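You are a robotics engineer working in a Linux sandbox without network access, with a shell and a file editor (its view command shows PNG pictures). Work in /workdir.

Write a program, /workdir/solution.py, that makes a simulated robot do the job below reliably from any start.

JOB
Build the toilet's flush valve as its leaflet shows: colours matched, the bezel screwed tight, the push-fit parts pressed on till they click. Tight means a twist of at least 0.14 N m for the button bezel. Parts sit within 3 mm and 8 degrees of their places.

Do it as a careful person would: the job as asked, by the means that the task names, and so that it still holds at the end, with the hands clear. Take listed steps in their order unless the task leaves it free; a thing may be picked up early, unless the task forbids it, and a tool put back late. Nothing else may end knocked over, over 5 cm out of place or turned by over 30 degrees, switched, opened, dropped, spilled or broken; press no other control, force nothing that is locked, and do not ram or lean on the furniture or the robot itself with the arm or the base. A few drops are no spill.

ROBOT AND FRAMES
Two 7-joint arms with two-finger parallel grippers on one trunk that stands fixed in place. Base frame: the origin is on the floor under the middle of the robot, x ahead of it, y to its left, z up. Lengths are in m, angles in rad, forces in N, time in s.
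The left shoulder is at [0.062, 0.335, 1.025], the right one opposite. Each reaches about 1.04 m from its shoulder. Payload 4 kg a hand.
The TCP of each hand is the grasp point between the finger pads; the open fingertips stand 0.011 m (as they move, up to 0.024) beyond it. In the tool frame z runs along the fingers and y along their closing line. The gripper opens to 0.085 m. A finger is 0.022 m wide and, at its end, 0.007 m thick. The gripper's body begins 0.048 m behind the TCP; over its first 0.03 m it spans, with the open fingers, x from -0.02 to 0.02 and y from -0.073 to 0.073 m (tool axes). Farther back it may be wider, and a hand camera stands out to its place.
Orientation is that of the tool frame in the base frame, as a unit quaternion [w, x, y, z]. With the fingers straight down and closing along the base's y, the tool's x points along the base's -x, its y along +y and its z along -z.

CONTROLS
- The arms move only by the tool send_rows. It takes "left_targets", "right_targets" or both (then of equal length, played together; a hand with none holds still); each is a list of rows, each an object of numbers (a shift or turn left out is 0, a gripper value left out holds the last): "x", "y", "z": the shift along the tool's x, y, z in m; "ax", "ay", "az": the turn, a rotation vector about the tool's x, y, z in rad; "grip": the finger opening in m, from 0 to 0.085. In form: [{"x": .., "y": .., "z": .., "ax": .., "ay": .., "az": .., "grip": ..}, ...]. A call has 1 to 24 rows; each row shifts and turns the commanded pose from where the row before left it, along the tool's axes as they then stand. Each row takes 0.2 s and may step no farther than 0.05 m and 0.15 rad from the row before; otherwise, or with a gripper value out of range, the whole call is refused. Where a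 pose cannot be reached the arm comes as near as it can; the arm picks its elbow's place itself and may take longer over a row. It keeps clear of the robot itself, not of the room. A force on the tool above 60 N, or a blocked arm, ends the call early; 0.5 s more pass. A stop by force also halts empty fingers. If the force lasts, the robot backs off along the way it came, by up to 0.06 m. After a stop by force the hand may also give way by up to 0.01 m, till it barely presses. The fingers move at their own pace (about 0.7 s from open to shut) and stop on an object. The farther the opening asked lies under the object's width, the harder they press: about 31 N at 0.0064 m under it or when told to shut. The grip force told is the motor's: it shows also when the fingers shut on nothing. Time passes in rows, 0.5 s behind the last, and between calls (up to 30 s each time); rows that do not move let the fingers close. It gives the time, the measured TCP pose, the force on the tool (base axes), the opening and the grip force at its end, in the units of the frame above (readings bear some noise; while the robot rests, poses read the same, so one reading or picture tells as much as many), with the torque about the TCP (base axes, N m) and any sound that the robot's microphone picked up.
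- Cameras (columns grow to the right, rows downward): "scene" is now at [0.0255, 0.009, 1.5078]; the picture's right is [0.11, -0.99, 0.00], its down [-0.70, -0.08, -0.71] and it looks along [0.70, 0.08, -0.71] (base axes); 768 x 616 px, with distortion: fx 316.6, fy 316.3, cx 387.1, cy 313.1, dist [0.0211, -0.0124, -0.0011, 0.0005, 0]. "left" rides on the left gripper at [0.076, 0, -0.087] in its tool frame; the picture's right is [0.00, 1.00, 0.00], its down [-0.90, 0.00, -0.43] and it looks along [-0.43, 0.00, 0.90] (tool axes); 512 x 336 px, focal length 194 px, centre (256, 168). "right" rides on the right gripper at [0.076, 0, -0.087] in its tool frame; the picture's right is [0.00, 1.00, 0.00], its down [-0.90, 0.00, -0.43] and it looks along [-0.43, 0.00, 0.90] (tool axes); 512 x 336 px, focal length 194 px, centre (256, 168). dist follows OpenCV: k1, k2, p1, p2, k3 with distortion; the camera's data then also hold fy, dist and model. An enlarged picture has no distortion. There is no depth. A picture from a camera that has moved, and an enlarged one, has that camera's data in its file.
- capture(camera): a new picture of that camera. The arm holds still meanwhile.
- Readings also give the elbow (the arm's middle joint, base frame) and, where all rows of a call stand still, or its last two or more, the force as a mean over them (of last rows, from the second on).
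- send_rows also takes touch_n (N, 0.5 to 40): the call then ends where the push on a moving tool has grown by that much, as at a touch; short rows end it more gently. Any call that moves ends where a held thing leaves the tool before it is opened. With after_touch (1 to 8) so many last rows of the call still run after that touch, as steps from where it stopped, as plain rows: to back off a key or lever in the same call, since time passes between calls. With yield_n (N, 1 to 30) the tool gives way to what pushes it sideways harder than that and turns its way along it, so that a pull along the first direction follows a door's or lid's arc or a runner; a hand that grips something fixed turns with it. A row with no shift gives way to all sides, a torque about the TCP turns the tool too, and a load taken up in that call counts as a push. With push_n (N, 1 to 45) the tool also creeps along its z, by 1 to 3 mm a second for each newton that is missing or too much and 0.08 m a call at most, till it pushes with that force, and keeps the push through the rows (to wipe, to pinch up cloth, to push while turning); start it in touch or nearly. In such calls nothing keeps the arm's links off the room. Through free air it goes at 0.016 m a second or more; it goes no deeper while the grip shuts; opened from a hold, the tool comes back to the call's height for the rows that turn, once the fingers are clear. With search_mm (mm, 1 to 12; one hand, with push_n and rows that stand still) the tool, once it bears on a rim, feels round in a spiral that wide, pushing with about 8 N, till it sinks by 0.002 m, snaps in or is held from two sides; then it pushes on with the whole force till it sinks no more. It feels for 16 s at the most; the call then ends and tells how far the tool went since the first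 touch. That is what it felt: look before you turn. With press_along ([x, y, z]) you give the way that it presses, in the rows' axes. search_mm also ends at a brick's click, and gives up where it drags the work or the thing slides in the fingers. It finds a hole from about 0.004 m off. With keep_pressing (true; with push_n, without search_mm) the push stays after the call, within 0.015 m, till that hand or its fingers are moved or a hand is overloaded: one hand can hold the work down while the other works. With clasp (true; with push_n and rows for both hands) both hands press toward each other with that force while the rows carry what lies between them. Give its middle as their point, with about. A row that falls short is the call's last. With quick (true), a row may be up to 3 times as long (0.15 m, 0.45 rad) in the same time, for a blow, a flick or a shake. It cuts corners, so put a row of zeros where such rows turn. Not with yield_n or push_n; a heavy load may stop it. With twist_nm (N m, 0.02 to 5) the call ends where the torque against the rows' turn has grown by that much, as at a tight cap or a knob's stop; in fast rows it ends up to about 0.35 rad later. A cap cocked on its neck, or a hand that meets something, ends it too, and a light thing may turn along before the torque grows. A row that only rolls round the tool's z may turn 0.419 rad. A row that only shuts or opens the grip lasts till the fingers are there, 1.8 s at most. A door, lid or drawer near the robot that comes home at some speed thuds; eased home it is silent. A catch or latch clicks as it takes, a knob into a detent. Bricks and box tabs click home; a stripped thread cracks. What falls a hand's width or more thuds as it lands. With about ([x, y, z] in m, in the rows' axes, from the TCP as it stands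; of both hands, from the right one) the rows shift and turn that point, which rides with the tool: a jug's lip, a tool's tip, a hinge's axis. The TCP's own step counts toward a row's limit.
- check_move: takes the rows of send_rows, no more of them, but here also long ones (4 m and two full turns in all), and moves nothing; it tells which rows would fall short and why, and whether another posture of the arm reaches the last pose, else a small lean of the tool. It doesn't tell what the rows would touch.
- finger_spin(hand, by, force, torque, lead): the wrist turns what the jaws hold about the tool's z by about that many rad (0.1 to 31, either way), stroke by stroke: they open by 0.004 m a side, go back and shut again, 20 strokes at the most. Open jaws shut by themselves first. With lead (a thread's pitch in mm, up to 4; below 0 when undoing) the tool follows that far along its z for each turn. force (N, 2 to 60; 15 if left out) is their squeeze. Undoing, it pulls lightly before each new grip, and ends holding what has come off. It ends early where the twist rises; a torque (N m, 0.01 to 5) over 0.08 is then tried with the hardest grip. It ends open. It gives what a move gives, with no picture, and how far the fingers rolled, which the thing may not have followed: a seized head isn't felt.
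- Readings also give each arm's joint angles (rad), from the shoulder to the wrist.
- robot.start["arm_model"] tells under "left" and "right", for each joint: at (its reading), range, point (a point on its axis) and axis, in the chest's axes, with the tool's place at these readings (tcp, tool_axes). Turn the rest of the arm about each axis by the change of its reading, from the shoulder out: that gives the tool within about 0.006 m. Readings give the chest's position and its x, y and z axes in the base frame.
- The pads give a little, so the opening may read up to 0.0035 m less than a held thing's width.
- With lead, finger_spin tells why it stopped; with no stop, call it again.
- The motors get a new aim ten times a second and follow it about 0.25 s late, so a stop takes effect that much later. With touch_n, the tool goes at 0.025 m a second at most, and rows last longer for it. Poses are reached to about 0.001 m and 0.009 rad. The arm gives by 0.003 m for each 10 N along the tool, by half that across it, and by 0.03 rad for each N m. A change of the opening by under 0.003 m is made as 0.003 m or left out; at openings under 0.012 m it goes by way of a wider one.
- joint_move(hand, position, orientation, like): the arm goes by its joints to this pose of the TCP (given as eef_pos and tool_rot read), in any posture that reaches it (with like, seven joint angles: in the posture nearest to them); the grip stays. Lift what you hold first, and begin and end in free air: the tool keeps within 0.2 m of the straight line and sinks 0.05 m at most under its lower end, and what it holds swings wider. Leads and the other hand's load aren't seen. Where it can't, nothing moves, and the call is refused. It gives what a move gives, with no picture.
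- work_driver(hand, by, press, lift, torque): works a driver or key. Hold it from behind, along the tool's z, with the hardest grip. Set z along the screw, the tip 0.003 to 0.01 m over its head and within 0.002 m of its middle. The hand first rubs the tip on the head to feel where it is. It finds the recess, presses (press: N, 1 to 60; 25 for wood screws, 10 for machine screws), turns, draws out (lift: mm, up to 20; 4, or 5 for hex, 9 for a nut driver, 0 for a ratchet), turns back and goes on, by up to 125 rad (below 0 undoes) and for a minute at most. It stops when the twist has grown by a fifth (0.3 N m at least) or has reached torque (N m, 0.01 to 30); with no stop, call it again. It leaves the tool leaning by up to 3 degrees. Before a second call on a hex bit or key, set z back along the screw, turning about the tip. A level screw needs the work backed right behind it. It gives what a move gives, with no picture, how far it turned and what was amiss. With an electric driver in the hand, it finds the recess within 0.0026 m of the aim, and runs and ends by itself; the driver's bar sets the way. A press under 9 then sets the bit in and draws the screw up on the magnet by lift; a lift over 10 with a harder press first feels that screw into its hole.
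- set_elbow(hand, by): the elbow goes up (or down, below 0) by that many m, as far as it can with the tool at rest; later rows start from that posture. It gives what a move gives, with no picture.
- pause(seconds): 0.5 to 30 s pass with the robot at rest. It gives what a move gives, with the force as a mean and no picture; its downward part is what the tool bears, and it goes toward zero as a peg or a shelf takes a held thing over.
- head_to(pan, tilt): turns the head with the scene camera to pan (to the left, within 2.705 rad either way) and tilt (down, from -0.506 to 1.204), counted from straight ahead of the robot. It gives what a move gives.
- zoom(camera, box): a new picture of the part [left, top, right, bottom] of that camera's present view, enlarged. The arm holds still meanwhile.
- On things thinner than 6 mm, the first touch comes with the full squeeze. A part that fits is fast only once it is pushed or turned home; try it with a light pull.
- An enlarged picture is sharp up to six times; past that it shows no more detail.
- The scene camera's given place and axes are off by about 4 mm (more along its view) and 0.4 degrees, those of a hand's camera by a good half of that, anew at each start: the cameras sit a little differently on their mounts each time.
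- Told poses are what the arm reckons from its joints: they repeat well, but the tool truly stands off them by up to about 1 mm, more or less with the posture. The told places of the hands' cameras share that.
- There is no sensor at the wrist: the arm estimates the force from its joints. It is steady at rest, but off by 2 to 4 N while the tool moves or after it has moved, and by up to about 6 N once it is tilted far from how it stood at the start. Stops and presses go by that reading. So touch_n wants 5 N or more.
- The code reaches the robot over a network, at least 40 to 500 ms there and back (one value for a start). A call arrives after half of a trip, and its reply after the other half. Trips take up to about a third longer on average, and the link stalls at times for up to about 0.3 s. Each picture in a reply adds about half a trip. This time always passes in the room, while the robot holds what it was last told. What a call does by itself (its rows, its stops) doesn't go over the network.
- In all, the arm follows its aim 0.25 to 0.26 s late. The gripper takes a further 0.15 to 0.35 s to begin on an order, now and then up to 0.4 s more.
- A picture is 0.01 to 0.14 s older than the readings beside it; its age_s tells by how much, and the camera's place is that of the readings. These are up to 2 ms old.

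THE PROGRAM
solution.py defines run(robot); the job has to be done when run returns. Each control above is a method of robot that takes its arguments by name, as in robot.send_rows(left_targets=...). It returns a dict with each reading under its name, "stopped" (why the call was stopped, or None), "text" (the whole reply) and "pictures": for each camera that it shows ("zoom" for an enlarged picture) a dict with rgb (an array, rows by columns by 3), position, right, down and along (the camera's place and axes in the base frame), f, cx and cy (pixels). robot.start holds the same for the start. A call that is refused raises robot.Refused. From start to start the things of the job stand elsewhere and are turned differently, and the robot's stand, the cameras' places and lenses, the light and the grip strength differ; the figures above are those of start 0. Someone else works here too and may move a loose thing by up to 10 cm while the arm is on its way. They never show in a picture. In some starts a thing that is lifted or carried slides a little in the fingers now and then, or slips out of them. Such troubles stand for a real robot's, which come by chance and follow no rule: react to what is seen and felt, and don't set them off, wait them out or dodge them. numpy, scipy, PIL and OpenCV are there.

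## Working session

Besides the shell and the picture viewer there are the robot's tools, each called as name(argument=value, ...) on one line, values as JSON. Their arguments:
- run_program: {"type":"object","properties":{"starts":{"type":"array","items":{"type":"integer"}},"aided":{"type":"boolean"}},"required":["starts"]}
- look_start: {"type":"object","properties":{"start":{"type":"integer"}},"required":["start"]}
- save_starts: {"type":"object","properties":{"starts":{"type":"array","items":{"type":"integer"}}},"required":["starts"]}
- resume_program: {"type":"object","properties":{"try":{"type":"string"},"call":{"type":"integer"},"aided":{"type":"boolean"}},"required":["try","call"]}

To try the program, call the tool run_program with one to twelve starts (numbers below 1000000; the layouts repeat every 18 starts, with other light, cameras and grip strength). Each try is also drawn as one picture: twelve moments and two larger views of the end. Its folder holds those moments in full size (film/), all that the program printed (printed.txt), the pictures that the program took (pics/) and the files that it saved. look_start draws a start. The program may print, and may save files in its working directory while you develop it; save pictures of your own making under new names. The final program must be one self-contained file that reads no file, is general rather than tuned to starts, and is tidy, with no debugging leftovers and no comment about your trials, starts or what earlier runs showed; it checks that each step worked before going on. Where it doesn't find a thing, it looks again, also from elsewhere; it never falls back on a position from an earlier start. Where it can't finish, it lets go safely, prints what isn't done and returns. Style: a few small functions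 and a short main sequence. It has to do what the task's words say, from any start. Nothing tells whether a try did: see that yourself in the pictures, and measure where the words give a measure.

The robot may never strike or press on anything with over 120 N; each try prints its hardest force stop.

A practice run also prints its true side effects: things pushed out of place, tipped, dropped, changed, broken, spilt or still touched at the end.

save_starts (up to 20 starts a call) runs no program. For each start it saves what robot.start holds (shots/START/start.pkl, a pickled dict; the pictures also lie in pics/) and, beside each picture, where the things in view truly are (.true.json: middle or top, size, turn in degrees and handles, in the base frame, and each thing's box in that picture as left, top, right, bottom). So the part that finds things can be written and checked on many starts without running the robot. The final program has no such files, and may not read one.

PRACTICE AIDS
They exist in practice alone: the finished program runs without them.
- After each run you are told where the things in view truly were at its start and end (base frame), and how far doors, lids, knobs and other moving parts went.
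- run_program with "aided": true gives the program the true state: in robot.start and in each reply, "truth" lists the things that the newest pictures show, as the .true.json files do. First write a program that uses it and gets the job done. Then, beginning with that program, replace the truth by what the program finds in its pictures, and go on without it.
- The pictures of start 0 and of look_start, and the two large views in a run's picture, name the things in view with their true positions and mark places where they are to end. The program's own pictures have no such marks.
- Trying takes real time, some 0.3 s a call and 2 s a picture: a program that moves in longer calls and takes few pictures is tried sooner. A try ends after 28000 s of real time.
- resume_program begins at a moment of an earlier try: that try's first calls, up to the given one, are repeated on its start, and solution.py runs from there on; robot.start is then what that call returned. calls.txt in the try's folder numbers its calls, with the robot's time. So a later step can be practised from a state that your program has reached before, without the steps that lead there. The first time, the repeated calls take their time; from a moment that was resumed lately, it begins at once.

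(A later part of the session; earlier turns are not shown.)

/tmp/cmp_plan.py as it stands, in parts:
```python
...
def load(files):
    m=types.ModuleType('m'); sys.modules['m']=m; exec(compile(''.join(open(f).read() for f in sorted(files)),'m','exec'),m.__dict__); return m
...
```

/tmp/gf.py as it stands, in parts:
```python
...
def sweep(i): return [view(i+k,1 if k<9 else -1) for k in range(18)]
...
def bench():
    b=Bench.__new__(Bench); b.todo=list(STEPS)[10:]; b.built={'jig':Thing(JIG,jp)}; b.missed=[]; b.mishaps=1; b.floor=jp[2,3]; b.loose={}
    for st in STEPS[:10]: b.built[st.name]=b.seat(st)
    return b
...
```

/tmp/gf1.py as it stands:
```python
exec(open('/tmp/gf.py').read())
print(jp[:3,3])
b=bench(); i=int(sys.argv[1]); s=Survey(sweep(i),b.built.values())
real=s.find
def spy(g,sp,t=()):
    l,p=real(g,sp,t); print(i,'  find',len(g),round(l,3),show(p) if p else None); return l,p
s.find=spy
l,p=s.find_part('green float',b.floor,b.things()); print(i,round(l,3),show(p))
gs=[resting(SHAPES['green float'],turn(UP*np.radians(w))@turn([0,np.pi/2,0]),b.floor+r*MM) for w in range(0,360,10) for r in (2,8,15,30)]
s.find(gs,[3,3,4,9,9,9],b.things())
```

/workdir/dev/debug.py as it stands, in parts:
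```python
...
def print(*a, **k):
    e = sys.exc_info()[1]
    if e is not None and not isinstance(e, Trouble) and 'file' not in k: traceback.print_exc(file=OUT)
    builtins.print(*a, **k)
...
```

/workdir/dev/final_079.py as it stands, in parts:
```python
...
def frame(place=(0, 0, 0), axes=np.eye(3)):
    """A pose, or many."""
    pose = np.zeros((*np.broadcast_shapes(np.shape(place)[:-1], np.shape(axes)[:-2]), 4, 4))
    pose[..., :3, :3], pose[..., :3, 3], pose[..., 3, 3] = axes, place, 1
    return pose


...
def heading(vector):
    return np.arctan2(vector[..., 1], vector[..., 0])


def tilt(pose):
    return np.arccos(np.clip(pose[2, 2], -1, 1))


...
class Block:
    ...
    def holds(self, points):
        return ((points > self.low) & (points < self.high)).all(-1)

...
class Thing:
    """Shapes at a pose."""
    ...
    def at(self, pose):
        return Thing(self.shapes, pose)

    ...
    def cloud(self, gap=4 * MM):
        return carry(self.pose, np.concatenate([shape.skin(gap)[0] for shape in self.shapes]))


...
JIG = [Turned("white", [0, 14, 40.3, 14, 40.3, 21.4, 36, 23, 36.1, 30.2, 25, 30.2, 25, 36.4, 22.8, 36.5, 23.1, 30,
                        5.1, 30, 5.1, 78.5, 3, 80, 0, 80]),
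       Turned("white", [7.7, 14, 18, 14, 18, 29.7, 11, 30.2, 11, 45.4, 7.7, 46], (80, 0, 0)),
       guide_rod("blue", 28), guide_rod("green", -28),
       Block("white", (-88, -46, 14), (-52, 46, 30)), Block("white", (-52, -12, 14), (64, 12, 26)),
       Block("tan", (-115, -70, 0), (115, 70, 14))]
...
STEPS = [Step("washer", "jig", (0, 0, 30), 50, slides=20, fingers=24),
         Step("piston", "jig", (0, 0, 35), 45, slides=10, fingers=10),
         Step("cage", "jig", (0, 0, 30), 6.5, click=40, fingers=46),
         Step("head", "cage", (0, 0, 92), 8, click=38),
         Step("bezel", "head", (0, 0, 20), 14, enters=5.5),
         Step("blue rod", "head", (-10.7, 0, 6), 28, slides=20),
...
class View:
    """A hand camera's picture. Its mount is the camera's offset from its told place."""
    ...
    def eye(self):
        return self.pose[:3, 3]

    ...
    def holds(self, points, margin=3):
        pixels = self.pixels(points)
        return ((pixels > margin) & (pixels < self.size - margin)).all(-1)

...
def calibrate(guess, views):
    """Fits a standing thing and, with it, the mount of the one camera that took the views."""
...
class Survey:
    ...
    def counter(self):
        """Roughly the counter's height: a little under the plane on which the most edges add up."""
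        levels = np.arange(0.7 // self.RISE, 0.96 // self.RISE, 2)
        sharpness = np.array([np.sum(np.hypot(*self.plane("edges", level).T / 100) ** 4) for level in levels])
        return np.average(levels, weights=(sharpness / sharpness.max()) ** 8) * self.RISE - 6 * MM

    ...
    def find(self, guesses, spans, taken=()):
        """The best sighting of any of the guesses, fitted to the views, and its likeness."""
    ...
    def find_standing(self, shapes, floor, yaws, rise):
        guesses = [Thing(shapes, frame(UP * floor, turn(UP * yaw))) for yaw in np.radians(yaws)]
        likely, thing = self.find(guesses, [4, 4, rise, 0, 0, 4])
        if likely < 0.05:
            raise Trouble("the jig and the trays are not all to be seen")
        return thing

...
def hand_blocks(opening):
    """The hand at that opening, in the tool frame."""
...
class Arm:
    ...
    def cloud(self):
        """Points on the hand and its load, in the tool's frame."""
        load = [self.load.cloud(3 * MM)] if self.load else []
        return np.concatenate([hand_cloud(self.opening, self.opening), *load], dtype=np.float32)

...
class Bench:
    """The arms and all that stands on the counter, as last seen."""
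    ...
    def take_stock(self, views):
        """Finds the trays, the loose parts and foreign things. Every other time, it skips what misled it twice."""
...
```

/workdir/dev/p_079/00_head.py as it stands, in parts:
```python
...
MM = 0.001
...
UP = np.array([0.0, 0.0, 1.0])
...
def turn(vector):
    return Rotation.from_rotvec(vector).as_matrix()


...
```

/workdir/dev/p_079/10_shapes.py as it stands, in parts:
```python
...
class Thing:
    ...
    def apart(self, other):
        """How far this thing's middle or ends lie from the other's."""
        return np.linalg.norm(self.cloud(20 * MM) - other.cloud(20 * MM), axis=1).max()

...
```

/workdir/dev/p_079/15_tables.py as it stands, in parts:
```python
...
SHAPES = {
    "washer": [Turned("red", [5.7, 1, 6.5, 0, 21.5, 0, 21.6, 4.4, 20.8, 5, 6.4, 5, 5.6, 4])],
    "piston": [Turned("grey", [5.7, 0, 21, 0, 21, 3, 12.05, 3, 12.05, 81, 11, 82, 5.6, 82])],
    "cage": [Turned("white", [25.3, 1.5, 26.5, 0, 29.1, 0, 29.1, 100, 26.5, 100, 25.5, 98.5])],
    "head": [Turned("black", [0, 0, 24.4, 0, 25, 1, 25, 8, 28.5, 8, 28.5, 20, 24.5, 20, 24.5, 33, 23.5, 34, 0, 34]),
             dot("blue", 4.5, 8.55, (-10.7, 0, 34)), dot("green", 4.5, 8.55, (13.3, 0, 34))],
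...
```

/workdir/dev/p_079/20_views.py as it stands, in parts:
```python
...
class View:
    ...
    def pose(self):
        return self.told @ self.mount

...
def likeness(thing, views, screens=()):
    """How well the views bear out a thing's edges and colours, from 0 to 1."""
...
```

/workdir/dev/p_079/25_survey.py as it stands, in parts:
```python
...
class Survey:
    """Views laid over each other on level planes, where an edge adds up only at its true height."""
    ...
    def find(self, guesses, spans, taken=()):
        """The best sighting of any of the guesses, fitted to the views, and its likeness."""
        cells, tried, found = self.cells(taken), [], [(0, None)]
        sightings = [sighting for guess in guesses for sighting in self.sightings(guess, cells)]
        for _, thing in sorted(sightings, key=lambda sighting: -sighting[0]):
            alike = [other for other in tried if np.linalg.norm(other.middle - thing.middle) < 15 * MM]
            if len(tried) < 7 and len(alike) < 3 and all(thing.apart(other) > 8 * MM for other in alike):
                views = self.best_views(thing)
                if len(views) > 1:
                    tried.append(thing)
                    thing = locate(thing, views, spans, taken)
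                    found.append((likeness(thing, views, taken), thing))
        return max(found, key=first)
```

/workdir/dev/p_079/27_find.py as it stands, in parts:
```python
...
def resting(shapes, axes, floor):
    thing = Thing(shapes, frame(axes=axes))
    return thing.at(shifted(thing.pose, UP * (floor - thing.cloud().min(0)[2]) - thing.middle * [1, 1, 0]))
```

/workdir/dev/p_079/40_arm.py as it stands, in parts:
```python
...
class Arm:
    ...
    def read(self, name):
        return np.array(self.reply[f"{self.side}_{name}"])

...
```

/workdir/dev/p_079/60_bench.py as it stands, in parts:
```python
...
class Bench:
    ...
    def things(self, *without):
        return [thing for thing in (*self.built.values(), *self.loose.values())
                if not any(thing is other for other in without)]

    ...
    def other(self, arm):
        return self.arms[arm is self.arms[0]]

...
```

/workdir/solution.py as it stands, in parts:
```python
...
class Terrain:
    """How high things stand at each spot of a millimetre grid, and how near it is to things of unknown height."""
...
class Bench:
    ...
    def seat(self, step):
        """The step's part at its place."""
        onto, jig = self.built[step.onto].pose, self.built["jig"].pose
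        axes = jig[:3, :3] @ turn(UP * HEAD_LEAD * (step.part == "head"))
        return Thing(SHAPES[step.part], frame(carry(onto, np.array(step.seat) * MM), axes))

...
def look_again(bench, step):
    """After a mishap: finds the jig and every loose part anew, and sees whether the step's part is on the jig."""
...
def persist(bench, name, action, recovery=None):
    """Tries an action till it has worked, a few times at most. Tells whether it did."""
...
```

View /tmp/a.png

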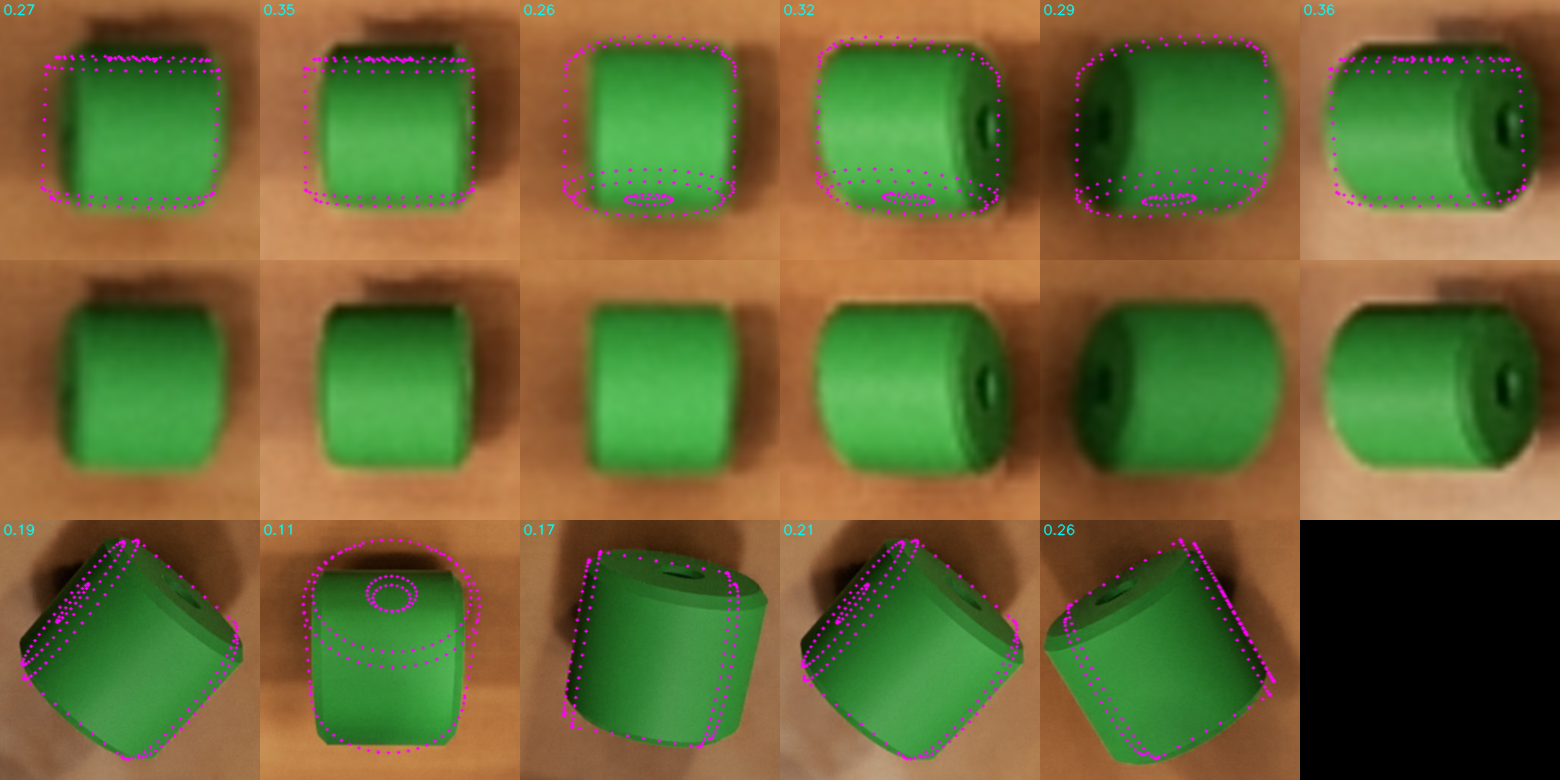

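```bash
cd /workdir && cat > /tmp/gf3.py <<'E'
exec(open('/tmp/gf.py').read())
b=bench(); s=Survey(sweep(210),b.built.values()); cells=s.cells(b.things())
for w in range(0,180,10):
    best=max((x for r in (2,8,15,30) for x in s.sightings(resting(SHAPES['green float'],turn(UP*np.radians(w))@turn([0,np.pi/2,0]),b.floor+r*MM),cells)),key=first)
    print(w,round(float(best[0]),2),end=' | ')
E
export OMP_NUM_THREADS=1; python /tmp/gf3.py; echo
python - <<'E'
exec(open('/workdir/dev/ed.py').read())
f='/workdir/dev/p/25_survey.py'
s=open(f).read()
old='''        """The best sighting of any of the guesses, fitted to the views, and its likeness."""
        cells, tried, found = self.cells(taken), [], [(0, None)]
        sightings = [sighting for guess in guesses for sighting in self.sightings(guess, cells)]
        for _, thing in sorted(sightings, key=lambda sighting: -sighting[0]):
            alike = [other for other in tried if np.linalg.norm(other.middle - thing.middle) < 15 * MM]
            if len(tried) < 7 and len(alike) < 3 and all(thing.apart(other) > 8 * MM for other in alike):
'''
new='''        """Fits the likeliest sightings of the guesses, a few for each direction. Gives the best, with its likeness."""
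        cells, tried, found = self.cells(taken), [], [(0, None)]
        sightings = [sighting for guess in guesses for sighting in self.sightings(guess, cells)]
        for _, thing in sorted(sightings, key=lambda sighting: -sighting[0]):
            parallel = [other for other in tried if abs(other.pose[:3, 2] @ thing.pose[:3, 2]) > 0.7]
            alike = [other for other in parallel if np.linalg.norm(other.middle - thing.middle) < 15 * MM]
            if len(parallel) < 7 and len(alike) < 3 and all(thing.apart(other) > 8 * MM for other in alike):
'''
assert old in s; open(f,'w').write(s.replace(old,new))
E
sed -i '/^gs=/,$d' /tmp/gf1.py; time (for i in 160 185; do python /tmp/gf1.py $i & done; wait); for i in 210 234; do python /tmp/gf1.py $i & done; wait; for i in 258 307; do python /tmp/gf1.py $i & done; wait
```

```text
0 0.38 | 10 0.35 | 20 0.28 | 30 0.21 | 40 0.13 | 50 0.08 | 60 0.08 | 70 0.13 | 80 0.19 | 90 0.24 | 100 0.18 | 110 0.12 | 120 0.09 | 130 0.09 | 140 0.13 | 150 0.2 | 160 0.28 | 170 0.33 | 
[0.58645697 0.13420397 0.82738213]
185   find 6 0.293 [0.5274 0.0107 0.8461] tilt 0 head 21
185   find 144 0.547 [0.5276 0.0104 0.8465] tilt 90 head -90
185 0.547 [0.5276 0.0104 0.8465] tilt 90 head -90
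[0.58645697 0.13420397 0.82738213]
160   find 6 0.289 [0.5255 0.0106 0.8452] tilt 0 head -169
160   find 144 0.517 [0.5277 0.0104 0.8466] tilt 92 head 89
160 0.517 [0.5277 0.0104 0.8466] tilt 92 head 89
[0.58645697 0.13420397 0.82738213]
234   find 6 0.282 [0.5262 0.0111 0.8454] tilt 0 head 168
234   find 144 0.532 [0.5278 0.0104 0.8462] tilt 89 head -90
234 0.532 [0.5278 0.0104 0.8462] tilt 89 head -90
[0.58645697 0.13420397 0.82738213]
210   find 6 0.299 [0.527  0.0112 0.8448] tilt 0 head -104
210   find 144 0.547 [0.5276 0.0105 0.846 ] tilt 89 head -90
210 0.547 [0.5276 0.0105 0.846 ] tilt 89 head -90
[0.58645697 0.13420397 0.82738213]
258   find 6 0.301 [0.5269 0.0109 0.8458] tilt 0 head 148
258   find 144 0.535 [0.5275 0.0107 0.8459] tilt 90 head -90
258 0.535 [0.5275 0.0107 0.8459] tilt 90 head -90
[0.58645697 0.13420397 0.82738213]
307   find 6 0.297 [0.5264 0.0107 0.8453] tilt 0 head 177
307   find 144 0.544 [0.5278 0.0108 0.8455] tilt 91 head -90
307 0.544 [0.5278 0.0108 0.8455] tilt 91 head -90
real	0m14.781s
user	0m28.137s
sys	0m0.626s
```

```bash
cd /workdir && cat dev/p/*.py > dev/final_082.py && awk 'length>120' dev/final_082.py; cat > /tmp/reg.py <<'E'
import sys,glob,json,re,time
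R=f'/workdir/runs/{sys.argv[1]}/pics/'
exec(open('/workdir/dev/final_079.py').read()); old_find=Survey.find
ns={}; exec(open('/workdir/dev/final_082.py').read(),ns)
import types
new_find=types.FunctionType(ns['Survey'].find.__code__,globals(),'find',ns['Survey'].find.__defaults__)
fs=sorted(glob.glob(R+'*_zoom.png'),key=lambda f:int(re.findall(r'(\d+)_\w+\.png',f)[0]))
CAM=frame([0.076,0,-0.087],Rotation.from_matrix(np.transpose([[0,1,0],[-.9,0,-.43],[-.43,0,.9]])).as_matrix())
mounts={1:np.eye(4),-1:np.eye(4)}
def view(i,side,w=0.085):
    p=json.load(open(fs[i].replace('.png','.json'))); p['rgb']=cv2.imread(fs[i])[...,::-1].copy()
    v=View(p,mounts[side],None); v.hand=Thing(hand_blocks(w),v.told@np.linalg.inv(CAM)); return v
views=[view(k,1 if k<9 else -1) for k in range(18)]; s=Survey(views); jig=s.find_standing(JIG,s.counter(),range(0,360,3),6); fits=[]
for side,i in (1,18),(-1,23):
    own=[v for v in views if v.mount is mounts[side] and v.holds(jig.cloud()).mean()>0.7]+[view(i+k,side) for k in range(5)]
    fits.append(calibrate(jig,own).pose)
jig=jig.at(frame(np.mean(fits,0)[:3,3],turn(UP*heading(np.mean(fits,0)[:3,0])))); out=[]
for Survey.find in old_find,new_find:
    b=Bench.__new__(Bench); b.todo=list(STEPS); b.built={'jig':jig}; b.missed=[]; b.mishaps=0; b.floor=jig.pose[2,3]; b.loose={}
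    t=time.process_time(); b.take_stock(views); out.append((b.loose,b.trays,time.process_time()-t))
(a,ta,t0),(c,tc,t1)=out
d=[(k.name,round(a[k].apart(c[k])*1e3,1)) for k in a if k in c and a[k].apart(c[k])>0.001]
print(sys.argv[1],len(a),len(c),'lying',[k.name for k in c if tilt(c[k].pose)>0.5],'diff',d,'trays',[round(x.apart(y)*1e3,1) for x,y in zip(ta,tc)],round(t0),round(t1),flush=True)
E
export OMP_NUM_THREADS=1; time (echo 079_start30006 079_start34006 080_start36006 080_start35015 081_start42006 081_start43015 081_start47015 079_start39015 | xargs -n1 -P2 python /tmp/reg.py)
```

```text
079_start34006 15 15 lying ['cage'] diff [] trays [np.float64(0.0), np.float64(0.0)] 62 64
079_start30006 15 15 lying ['cage', 'green rod'] diff [] trays [np.float64(0.0), np.float64(0.0)] 75 90
080_start36006 15 15 lying ['tube'] diff [] trays [np.float64(0.0), np.float64(0.0)] 63 63
080_start35015 15 15 lying ['blue rod'] diff [] trays [np.float64(0.0), np.float64(0.0)] 60 72
081_start42006 15 15 lying [] diff [] trays [np.float64(0.0), np.float64(0.0)] 51 51
081_start43015 15 15 lying [] diff [] trays [np.float64(0.0), np.float64(0.0)] 55 57
081_start47015 15 15 lying ['cage'] diff [] trays [np.float64(0.0), np.float64(0.0)] 64 67
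Still running in the background as job /tmp/bash_jobs.1000/fd4f02fe8a4e (pid 16696).
```

```bash
cd /workdir && cp dev/final_082.py solution.py && rm -rf dev/p_082 && cp -r dev/p dev/p_082 && python -c "import solution" && rm -rf __pycache__; tail -2 /tmp/bash_jobs.1000/fd4f02fe8a4e/stdout; python -c "print([(s,s%18) for s in (50011,51012,52020,53014,54022,55018,56010,57011,58010,59009)])"
```

```text
081_start43015 15 15 lying [] diff [] trays [np.float64(0.0), np.float64(0.0)] 55 57
081_start47015 15 15 lying ['cage'] diff [] trays [np.float64(0.0), np.float64(0.0)] 64 67
[(50011, 7), (51012, 0), (52020, 0), (53014, 4), (54022, 4), (55018, 10), (56010, 12), (57011, 5), (58010, 14), (59009, 5)]
```

run_program(starts=[37015,50011,51012,52020,53014,54022])

```text
start 37015: the program ran to its end; ended at 1802 s after 981 calls; force stops 0; side effects: none; picture: runs/082_start37015/film.png
truly, at the start (base frame, m): flush valve outlet middle [0.587, 0.135, 0.876], turned 179.0 degrees; seal washer middle [0.509, 0.3, 0.843], turned -90.0 degrees; lift piston middle [0.626, 0.354, 0.873], turned -156.0 degrees; blue float middle [0.6, -0.213, 0.854], turned -88.0 degrees; blue push rod middle [0.563, -0.34, 0.852], turned 170.0 degrees; green float middle [0.539, -0.155, 0.847], turned -88.0 degrees; green push rod middle [0.488, -0.274, 0.852], turned 7.0 degrees; valve cage middle [0.61, 0.47, 0.882], turned -90.0 degrees; valve head middle [0.49, 0.479, 0.849], turned 46.0 degrees; button bezel middle [0.511, 0.367, 0.841], turned -4.0 degrees; overflow tube middle [0.611, 0.3, 0.879], turned -90.0 degrees; overflow funnel middle [0.604, -0.151, 0.85], turned -88.0 degrees; float stop middle [0.514, -0.087, 0.834], turned -150.0 degrees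; float stop middle [0.497, -0.214, 0.838], turned -23.0 degrees; large flush button middle [0.538, -0.255, 0.842], turned -65.0 degrees; small flush button middle [0.637, -0.333, 0.842], turned 68.0 degrees
truly, at the end (base frame, m): flush valve outlet middle [0.587, 0.135, 0.876], turned 179.0 degrees; seal washer middle [0.588, 0.135, 0.86], turned -89.0 degrees; lift piston middle [0.588, 0.135, 0.904], turned -158.0 degrees; blue float middle [0.656, 0.106, 0.88], turned -65.0 degrees; blue push rod middle [0.599, 0.134, 0.976], turned -148.0 degrees; green float middle [0.657, 0.162, 0.873], turned -25.0 degrees; green push rod middle [0.573, 0.136, 0.976], turned 65.0 degrees; valve cage middle [0.587, 0.135, 0.908], turned -94.0 degrees; valve head middle [0.587, 0.135, 0.967], turned 176.0 degrees; button bezel middle [0.587, 0.135, 0.979], turned -10.0 degrees; overflow tube middle [0.507, 0.136, 0.906], turned -91.0 degrees; overflow funnel middle [0.507, 0.136, 0.959], turned -41.0 degrees; float stop middle [0.658, 0.162, 0.923], turned -55.0 degrees; float stop middle [0.657, 0.106, 0.923], turned -26.0 degrees; large flush button middle [0.599, 0.134, 0.994], turned -66.0 degrees; small flush button middle [0.573, 0.136, 0.994], turned 106.0 degrees
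head: it is not where it was seen
The valve is built.

start 50011: the program ran to its end; ended at 1653 s after 975 calls; force stops 0; side effects: none; picture: runs/082_start50011/film.png
truly, at the start (base frame, m): flush valve outlet middle [0.587, 0.135, 0.876], turned 179.0 degrees; seal washer middle [0.509, 0.3, 0.843], turned -90.0 degrees; lift piston middle [0.626, 0.354, 0.873], turned -156.0 degrees; blue float middle [0.6, -0.213, 0.854], turned -88.0 degrees; blue push rod middle [0.563, -0.34, 0.852], turned 170.0 degrees; green float middle [0.539, -0.155, 0.847], turned -88.0 degrees; green push rod middle [0.488, -0.274, 0.852], turned 7.0 degrees; valve cage middle [0.61, 0.47, 0.882], turned -90.0 degrees; valve head middle [0.49, 0.479, 0.849], turned 46.0 degrees; button bezel middle [0.511, 0.367, 0.841], turned -4.0 degrees; overflow tube middle [0.611, 0.3, 0.879], turned -90.0 degrees; overflow funnel middle [0.604, -0.151, 0.85], turned -88.0 degrees; float stop middle [0.514, -0.087, 0.834], turned -150.0 degrees; float stop middle [0.497, -0.214, 0.838], turned -23.0 degrees; large flush button middle [0.538, -0.255, 0.842], turned -65.0 degrees; small flush button middle [0.637, -0.333, 0.842], turned 68.0 degrees
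truly, at the end (base frame, m): flush valve outlet middle [0.587, 0.136, 0.876], turned 179.0 degrees; seal washer middle [0.587, 0.136, 0.86], turned -90.0 degrees; lift piston middle [0.587, 0.136, 0.904], turned -157.0 degrees; blue float middle [0.657, 0.107, 0.88], turned -66.0 degrees; blue push rod middle [0.597, 0.135, 0.976], turned 10.0 degrees; green float middle [0.658, 0.163, 0.873], turned -134.0 degrees; green push rod middle [0.574, 0.136, 0.976], turned 65.0 degrees; valve cage middle [0.587, 0.136, 0.908], turned -93.0 degrees; valve head middle [0.587, 0.135, 0.967], turned 177.0 degrees; button bezel middle [0.587, 0.135, 0.979], turned -35.0 degrees; overflow tube middle [0.507, 0.137, 0.906], turned -90.0 degrees; overflow funnel middle [0.507, 0.137, 0.959], turned -69.0 degrees; float stop middle [0.657, 0.163, 0.923], turned -108.0 degrees; float stop middle [0.657, 0.107, 0.923], turned -29.0 degrees; large flush button middle [0.597, 0.135, 0.994], turned -96.0 degrees; small flush button middle [0.574, 0.136, 0.994], turned 117.0 degrees
green float: it is not where it was seen
The valve is built.

start 51012: the program ran to its end; ended at 1575 s after 862 calls; force stops 0; side effects: none; picture: runs/082_start51012/film.png
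truly, at the start (base frame, m): flush valve outlet middle [0.667, 0.155, 0.876], turned 28.0 degrees; seal washer middle [0.602, 0.363, 0.843], turned -92.0 degrees; lift piston middle [0.676, 0.433, 0.873], turned 111.0 degrees; blue float middle [0.71, -0.163, 0.854], turned -78.0 degrees; blue push rod middle [0.614, -0.22, 0.852], turned 145.0 degrees; green float middle [0.684, -0.108, 0.847], turned 4.0 degrees; green push rod middle [0.65, -0.324, 0.842], turned 146.0 degrees; valve cage middle [0.707, 0.515, 0.861], turned 140.0 degrees; valve head middle [0.608, 0.533, 0.849], turned -92.0 degrees; button bezel middle [0.605, 0.448, 0.841], turned -92.0 degrees; overflow tube middle [0.694, 0.336, 0.879], turned -119.0 degrees; overflow funnel middle [0.596, -0.081, 0.85], turned 24.0 degrees; float stop middle [0.641, -0.156, 0.838], turned 20.0 degrees; float stop middle [0.687, -0.04, 0.834], turned -19.0 degrees; large flush button middle [0.672, -0.268, 0.842], turned -95.0 degrees; small flush button middle [0.735, -0.288, 0.842], turned -158.0 degrees
truly, at the end (base frame, m): flush valve outlet middle [0.667, 0.155, 0.876], turned 28.0 degrees; seal washer middle [0.667, 0.154, 0.86], turned -46.0 degrees; lift piston middle [0.667, 0.155, 0.904], turned 53.0 degrees; blue float middle [0.591, 0.147, 0.88], turned -95.0 degrees; blue push rod middle [0.658, 0.152, 0.976], turned -180.0 degrees; green float middle [0.618, 0.097, 0.873], turned 21.0 degrees; green push rod middle [0.679, 0.161, 0.976], turned -35.0 degrees; valve cage middle [0.667, 0.155, 0.908], turned 95.0 degrees; valve head middle [0.667, 0.155, 0.967], turned 24.0 degrees; button bezel middle [0.667, 0.155, 0.979], turned -75.0 degrees; overflow tube middle [0.738, 0.192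, 0.906], turned -152.0 degrees; overflow funnel middle [0.738, 0.192, 0.959], turned -2.0 degrees; float stop middle [0.592, 0.147, 0.923], turned 109.0 degrees; float stop middle [0.618, 0.097, 0.923], turned -30.0 degrees; large flush button middle [0.658, 0.152, 0.994], turned 32.0 degrees; small flush button middle [0.679, 0.161, 0.994], turned -84.0 degrees
The valve is built.

start 52020: the program ran to its end; ended at 1768 s after 883 calls; force stops 0; side effects: none; picture: runs/082_start52020/film.png
truly, at the start (base frame, m): flush valve outlet middle [0.667, 0.155, 0.876], turned 28.0 degrees; seal washer middle [0.602, 0.363, 0.843], turned -92.0 degrees; lift piston middle [0.676, 0.433, 0.873], turned 111.0 degrees; blue float middle [0.71, -0.163, 0.854], turned -78.0 degrees; blue push rod middle [0.614, -0.22, 0.852], turned 145.0 degrees; green float middle [0.684, -0.108, 0.847], turned 4.0 degrees; green push rod middle [0.65, -0.324, 0.842], turned 146.0 degrees; valve cage middle [0.707, 0.515, 0.861], turned 140.0 degrees; valve head middle [0.608, 0.533, 0.849], turned -92.0 degrees; button bezel middle [0.605, 0.448, 0.841], turned -92.0 degrees; overflow tube middle [0.694, 0.336, 0.879], turned -119.0 degrees; overflow funnel middle [0.596, -0.081, 0.85], turned 24.0 degrees; float stop middle [0.641, -0.156, 0.838], turned 20.0 degrees; float stop middle [0.687, -0.04, 0.834], turned -19.0 degrees; large flush button middle [0.672, -0.268, 0.842], turned -95.0 degrees; small flush button middle [0.735, -0.288, 0.842], turned -158.0 degrees
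truly, at the end (base frame, m): flush valve outlet middle [0.667, 0.155, 0.876], turned 28.0 degrees; seal washer middle [0.667, 0.155, 0.86], turned -176.0 degrees; lift piston middle [0.666, 0.155, 0.904], turned 52.0 degrees; blue float middle [0.592, 0.147, 0.88], turned -49.0 degrees; blue push rod middle [0.657, 0.151, 0.976], turned 151.0 degrees; green float middle [0.619, 0.097, 0.873], turned 21.0 degrees; green push rod middle [0.679, 0.161, 0.976], turned -116.0 degrees; valve cage middle [0.667, 0.155, 0.908], turned 96.0 degrees; valve head middle [0.666, 0.156, 0.967], turned 24.0 degrees; button bezel middle [0.666, 0.156, 0.979], turned -102.0 degrees; overflow tube middle [0.737, 0.193, 0.906], turned -170.0 degrees; overflow funnel middle [0.737, 0.193, 0.959], turned 116.0 degrees; float stop middle [0.618, 0.097, 0.923], turned 99.0 degrees; float stop middle [0.592, 0.147, 0.923], turned -39.0 degrees; large flush button middle [0.657, 0.151, 0.994], turned -7.0 degrees; small flush button middle [0.679, 0.161, 0.994], turned -85.0 degrees
The valve is built.

start 53014: the program ran to its end; ended at 1408 s after 873 calls; force stops 0; side effects: none; picture: runs/082_start53014/film.png
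truly, at the start (base frame, m): flush valve outlet middle [0.619, 0.052, 0.876], turned 85.0 degrees; seal washer middle [0.568, 0.269, 0.843], turned -87.0 degrees; lift piston middle [0.69, 0.328, 0.873], turned -56.0 degrees; blue float middle [0.595, -0.251, 0.854], turned -116.0 degrees; blue push rod middle [0.687, -0.343, 0.852], turned -50.0 degrees; green float middle [0.58, -0.131, 0.843], turned -137.0 degrees; green push rod middle [0.519, -0.318, 0.852], turned 12.0 degrees; valve cage middle [0.643, 0.449, 0.861], turned -54.0 degrees; valve head middle [0.559, 0.438, 0.849], turned -87.0 degrees; button bezel middle [0.548, 0.35, 0.841], turned -93.0 degrees; overflow tube middle [0.645, 0.26, 0.879], turned -81.0 degrees; overflow funnel middle [0.65, -0.136, 0.846], turned -105.0 degrees; float stop middle [0.596, -0.191, 0.838], turned 14.0 degrees; float stop middle [0.658, -0.227, 0.838], turned -147.0 degrees; large flush button middle [0.638, -0.394, 0.842], turned -114.0 degrees; small flush button middle [0.559, -0.314, 0.842], turned -67.0 degrees
truly, at the end (base frame, m): flush valve outlet middle [0.619, 0.051, 0.876], turned 85.0 degrees; seal washer middle [0.618, 0.05, 0.86], turned -120.0 degrees; lift piston middle [0.618, 0.051, 0.904], turned -79.0 degrees; blue float middle [0.584, -0.016, 0.88], turned -26.0 degrees; blue push rod middle [0.617, 0.041, 0.976], turned -4.0 degrees; green float middle [0.641, -0.021, 0.873], turned -23.0 degrees; green push rod middle [0.62, 0.066, 0.976], turned 48.0 degrees; valve cage middle [0.619, 0.051, 0.908], turned 71.0 degrees; valve head middle [0.618, 0.052, 0.967], turned 81.0 degrees; button bezel middle [0.618, 0.052, 0.979], turned -168.0 degrees; overflow tube middle [0.626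, 0.131, 0.906], turned -137.0 degrees; overflow funnel middle [0.626, 0.131, 0.959], turned -111.0 degrees; float stop middle [0.585, -0.016, 0.923], turned 6.0 degrees; float stop middle [0.64, -0.021, 0.923], turned -153.0 degrees; large flush button middle [0.617, 0.041, 0.994], turned -80.0 degrees; small flush button middle [0.62, 0.066, 0.994], turned -42.0 degrees
The valve is built.

start 54022: the program ran to its end; ended at 1567 s after 890 calls; force stops 0; side effects: none; picture: runs/082_start54022/film.png
truly, at the start (base frame, m): flush valve outlet middle [0.619, 0.052, 0.876], turned 85.0 degrees; seal washer middle [0.568, 0.269, 0.843], turned -87.0 degrees; lift piston middle [0.69, 0.328, 0.873], turned -56.0 degrees; blue float middle [0.595, -0.251, 0.854], turned -116.0 degrees; blue push rod middle [0.687, -0.343, 0.852], turned -50.0 degrees; green float middle [0.58, -0.131, 0.843], turned -137.0 degrees; green push rod middle [0.519, -0.318, 0.852], turned 12.0 degrees; valve cage middle [0.643, 0.449, 0.861], turned -54.0 degrees; valve head middle [0.559, 0.438, 0.849], turned -87.0 degrees; button bezel middle [0.548, 0.35, 0.841], turned -93.0 degrees; overflow tube middle [0.645, 0.26, 0.879], turned -81.0 degrees; overflow funnel middle [0.65, -0.136, 0.846], turned -105.0 degrees; float stop middle [0.596, -0.191, 0.838], turned 14.0 degrees; float stop middle [0.658, -0.227, 0.838], turned -147.0 degrees; large flush button middle [0.638, -0.394, 0.842], turned -114.0 degrees; small flush button middle [0.559, -0.314, 0.842], turned -67.0 degrees
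truly, at the end (base frame, m): flush valve outlet middle [0.619, 0.051, 0.876], turned 85.0 degrees; seal washer middle [0.619, 0.052, 0.86], turned -93.0 degrees; lift piston middle [0.619, 0.051, 0.904], turned -72.0 degrees; blue float middle [0.585, -0.016, 0.88], turned -64.0 degrees; blue push rod middle [0.617, 0.042, 0.976], turned -2.0 degrees; green float middle [0.641, -0.021, 0.873], turned -39.0 degrees; green push rod middle [0.622, 0.065, 0.976], turned 46.0 degrees; valve cage middle [0.619, 0.051, 0.908], turned 74.0 degrees; valve head middle [0.619, 0.051, 0.967], turned 82.0 degrees; button bezel middle [0.619, 0.051, 0.979], turned -146.0 degrees; overflow tube middle [0.626, 0.131, 0.906], turned 133.0 degrees; overflow funnel middle [0.626, 0.131, 0.959], turned -110.0 degrees; float stop middle [0.585, -0.016, 0.923], turned 7.0 degrees; float stop middle [0.641, -0.021, 0.923], turned -139.0 degrees; large flush button middle [0.617, 0.042, 0.994], turned -100.0 degrees; small flush button middle [0.622, 0.065, 0.994], turned -43.0 degrees
The valve is built.
```

```bash
cd /workdir; sed -n '718,731p' runs/081_start37015/calls.txt | tr '\n' ';'; echo; sed -n '1,75p' dev/p/40_arm.py | grep -n "mount\|at_rest\|def __init__\|clicks" ; cat > /tmp/mkres.py <<'E'
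import pickle,numpy as np
m,jp=pickle.load(open('/tmp/gf.pkl','rb'))
extra=f'''

def run(robot):
    bench = Bench(robot)
    for arm in bench.arms:
        arm.mount[:] = {{1: {m[1].tolist()}, -1: {m[-1].tolist()}}}[arm.sign]
    bench.built["jig"] = Thing(JIG, np.array({jp.tolist()}))
    bench.floor, bench.todo, bench.tight = {float(jp[2,3])}, list(STEPS)[10:], True
    for step in STEPS[:10]:
        bench.built[step.name] = bench.seat(step)
        if step.part == "head":
            head = bench.built["head"]
            bench.built["head"] = head.at(head.pose @ frame(axes=turn(-UP * np.radians(8.5))))
    bench.unknown = np.zeros(Terrain.SHAPE, np.float32)
    look_again(bench, bench.todo[0])
    going = True
    while going and bench.todo:
        step = bench.todo[0]
        going = persist(bench, step.name, partial(do, bench, step), partial(look_again, bench, step))
    persist(bench, "clearing away", partial(clear_away, bench, step))
    print("left:", [step.name for step in bench.todo])
'''
open('/workdir/solution.py','w').write(open('/workdir/dev/final_082.py').read()+extra)
E
python /tmp/mkres.py && python -B -c "import solution"
```

```text
718 1290.7 s zoom;719 1291.9 s send_rows;720 1295.1 s send_rows;721 1297.7 s send_rows;722 1299.4 s send_rows;723 1305.4 s send_rows;724 1306.8 s send_rows;725 1308.1 s send_rows;726 1311.2 s send_rows;727 1312.8 s send_rows;728 1316.2 s send_rows;729 1317.5 s pause;730 1317.8 s zoom;731 1320.2 s send_rows;
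12:    """Calls the robot and listens: clicks counts the parts heard to go home, less those heard to come off."""
14:    def __init__(self, robot):
15:        self.robot, self.clicks = robot, 0
23:            self.clicks += -1 if sound == "pop" else 1
32:    def __init__(self, link, side):
35:        self.reply, self.mount = link("pause", seconds=0.5), np.eye(4)
37:        whole = View(link("capture", camera=side)["pictures"][side], self.mount, None)
53:    def at_rest(self):
```

resume_program(try="081_start37015", call=728)

```text
start 37015: the program ran to its end; ended at 1849 s after 272 calls; force stops 0; side effects: none; picture: runs/083_start37015/film.png
truly, at the start (base frame, m): flush valve outlet middle [0.587, 0.135, 0.876], turned 179.0 degrees; seal washer middle [0.509, 0.3, 0.843], turned -90.0 degrees; lift piston middle [0.626, 0.354, 0.873], turned -156.0 degrees; blue float middle [0.6, -0.213, 0.854], turned -88.0 degrees; blue push rod middle [0.563, -0.34, 0.852], turned 170.0 degrees; green float middle [0.539, -0.155, 0.847], turned -88.0 degrees; green push rod middle [0.488, -0.274, 0.852], turned 7.0 degrees; valve cage middle [0.61, 0.47, 0.882], turned -90.0 degrees; valve head middle [0.49, 0.479, 0.849], turned 46.0 degrees; button bezel middle [0.511, 0.367, 0.841], turned -4.0 degrees; overflow tube middle [0.611, 0.3, 0.879], turned -90.0 degrees; overflow funnel middle [0.604, -0.151, 0.85], turned -88.0 degrees; float stop middle [0.514, -0.087, 0.834], turned -150.0 degrees; float stop middle [0.497, -0.214, 0.838], turned -23.0 degrees; large flush button middle [0.538, -0.255, 0.842], turned -65.0 degrees; small flush button middle [0.637, -0.333, 0.842], turned 68.0 degrees
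truly, at the end (base frame, m): flush valve outlet middle [0.587, 0.135, 0.876], turned 179.0 degrees; lift piston middle [0.588, 0.135, 0.904], turned -157.0 degrees; blue float middle [0.657, 0.106, 0.88], turned 70.0 degrees; green float middle [0.658, 0.163, 0.873], turned 13.0 degrees; valve cage middle [0.587, 0.135, 0.908], turned -92.0 degrees; valve head middle [0.587, 0.135, 0.967], turned 176.0 degrees; button bezel middle [0.587, 0.135, 0.979], turned -3.0 degrees; overflow tube middle [0.507, 0.136, 0.906], turned -91.0 degrees; overflow funnel middle [0.507, 0.136, 0.959], turned -61.0 degrees; float stop middle [0.657, 0.162, 0.923], turned -55.0 degrees; float stop middle [0.657, 0.106, 0.923], turned -28.0 degrees; large flush button middle [0.597, 0.134, 0.994], turned -86.0 degrees; small flush button middle [0.574, 0.136, 0.994], turned 106.0 degrees; valve body tray middle [0.558, 0.385, 0.838], turned -90.0 degrees; valve fittings tray middle [0.546, -0.245, 0.84], turned -88.0 degrees
left: []
```

```bash
cd /workdir && cp dev/final_082.py solution.py && cmp solution.py runs/082_start54022/solution.py && echo restored; python -c "print([(s,s%18) for s in (55019,56004,57012,58013,59004)])"
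```

```text
restored
[(55019, 11), (56004, 6), (57012, 6), (58013, 17), (59004, 0)]
```

```bash
cd /workdir && cmp solution.py dev/final_082.py && cmp solution.py runs/082_start54022/solution.py && echo "final file in place"; grep -c "^def run" solution.py; uptime; python -c "print([(s,s%18) for s in (55019,56004,57015,58010,58013)])"
```

```text
final file in place
1
 16:57:55 up 23:30,  0 users,  load average: 0.00, 0.04, 0.20
[(55019, 11), (56004, 6), (57015, 9), (58010, 14), (58013, 17)]
```

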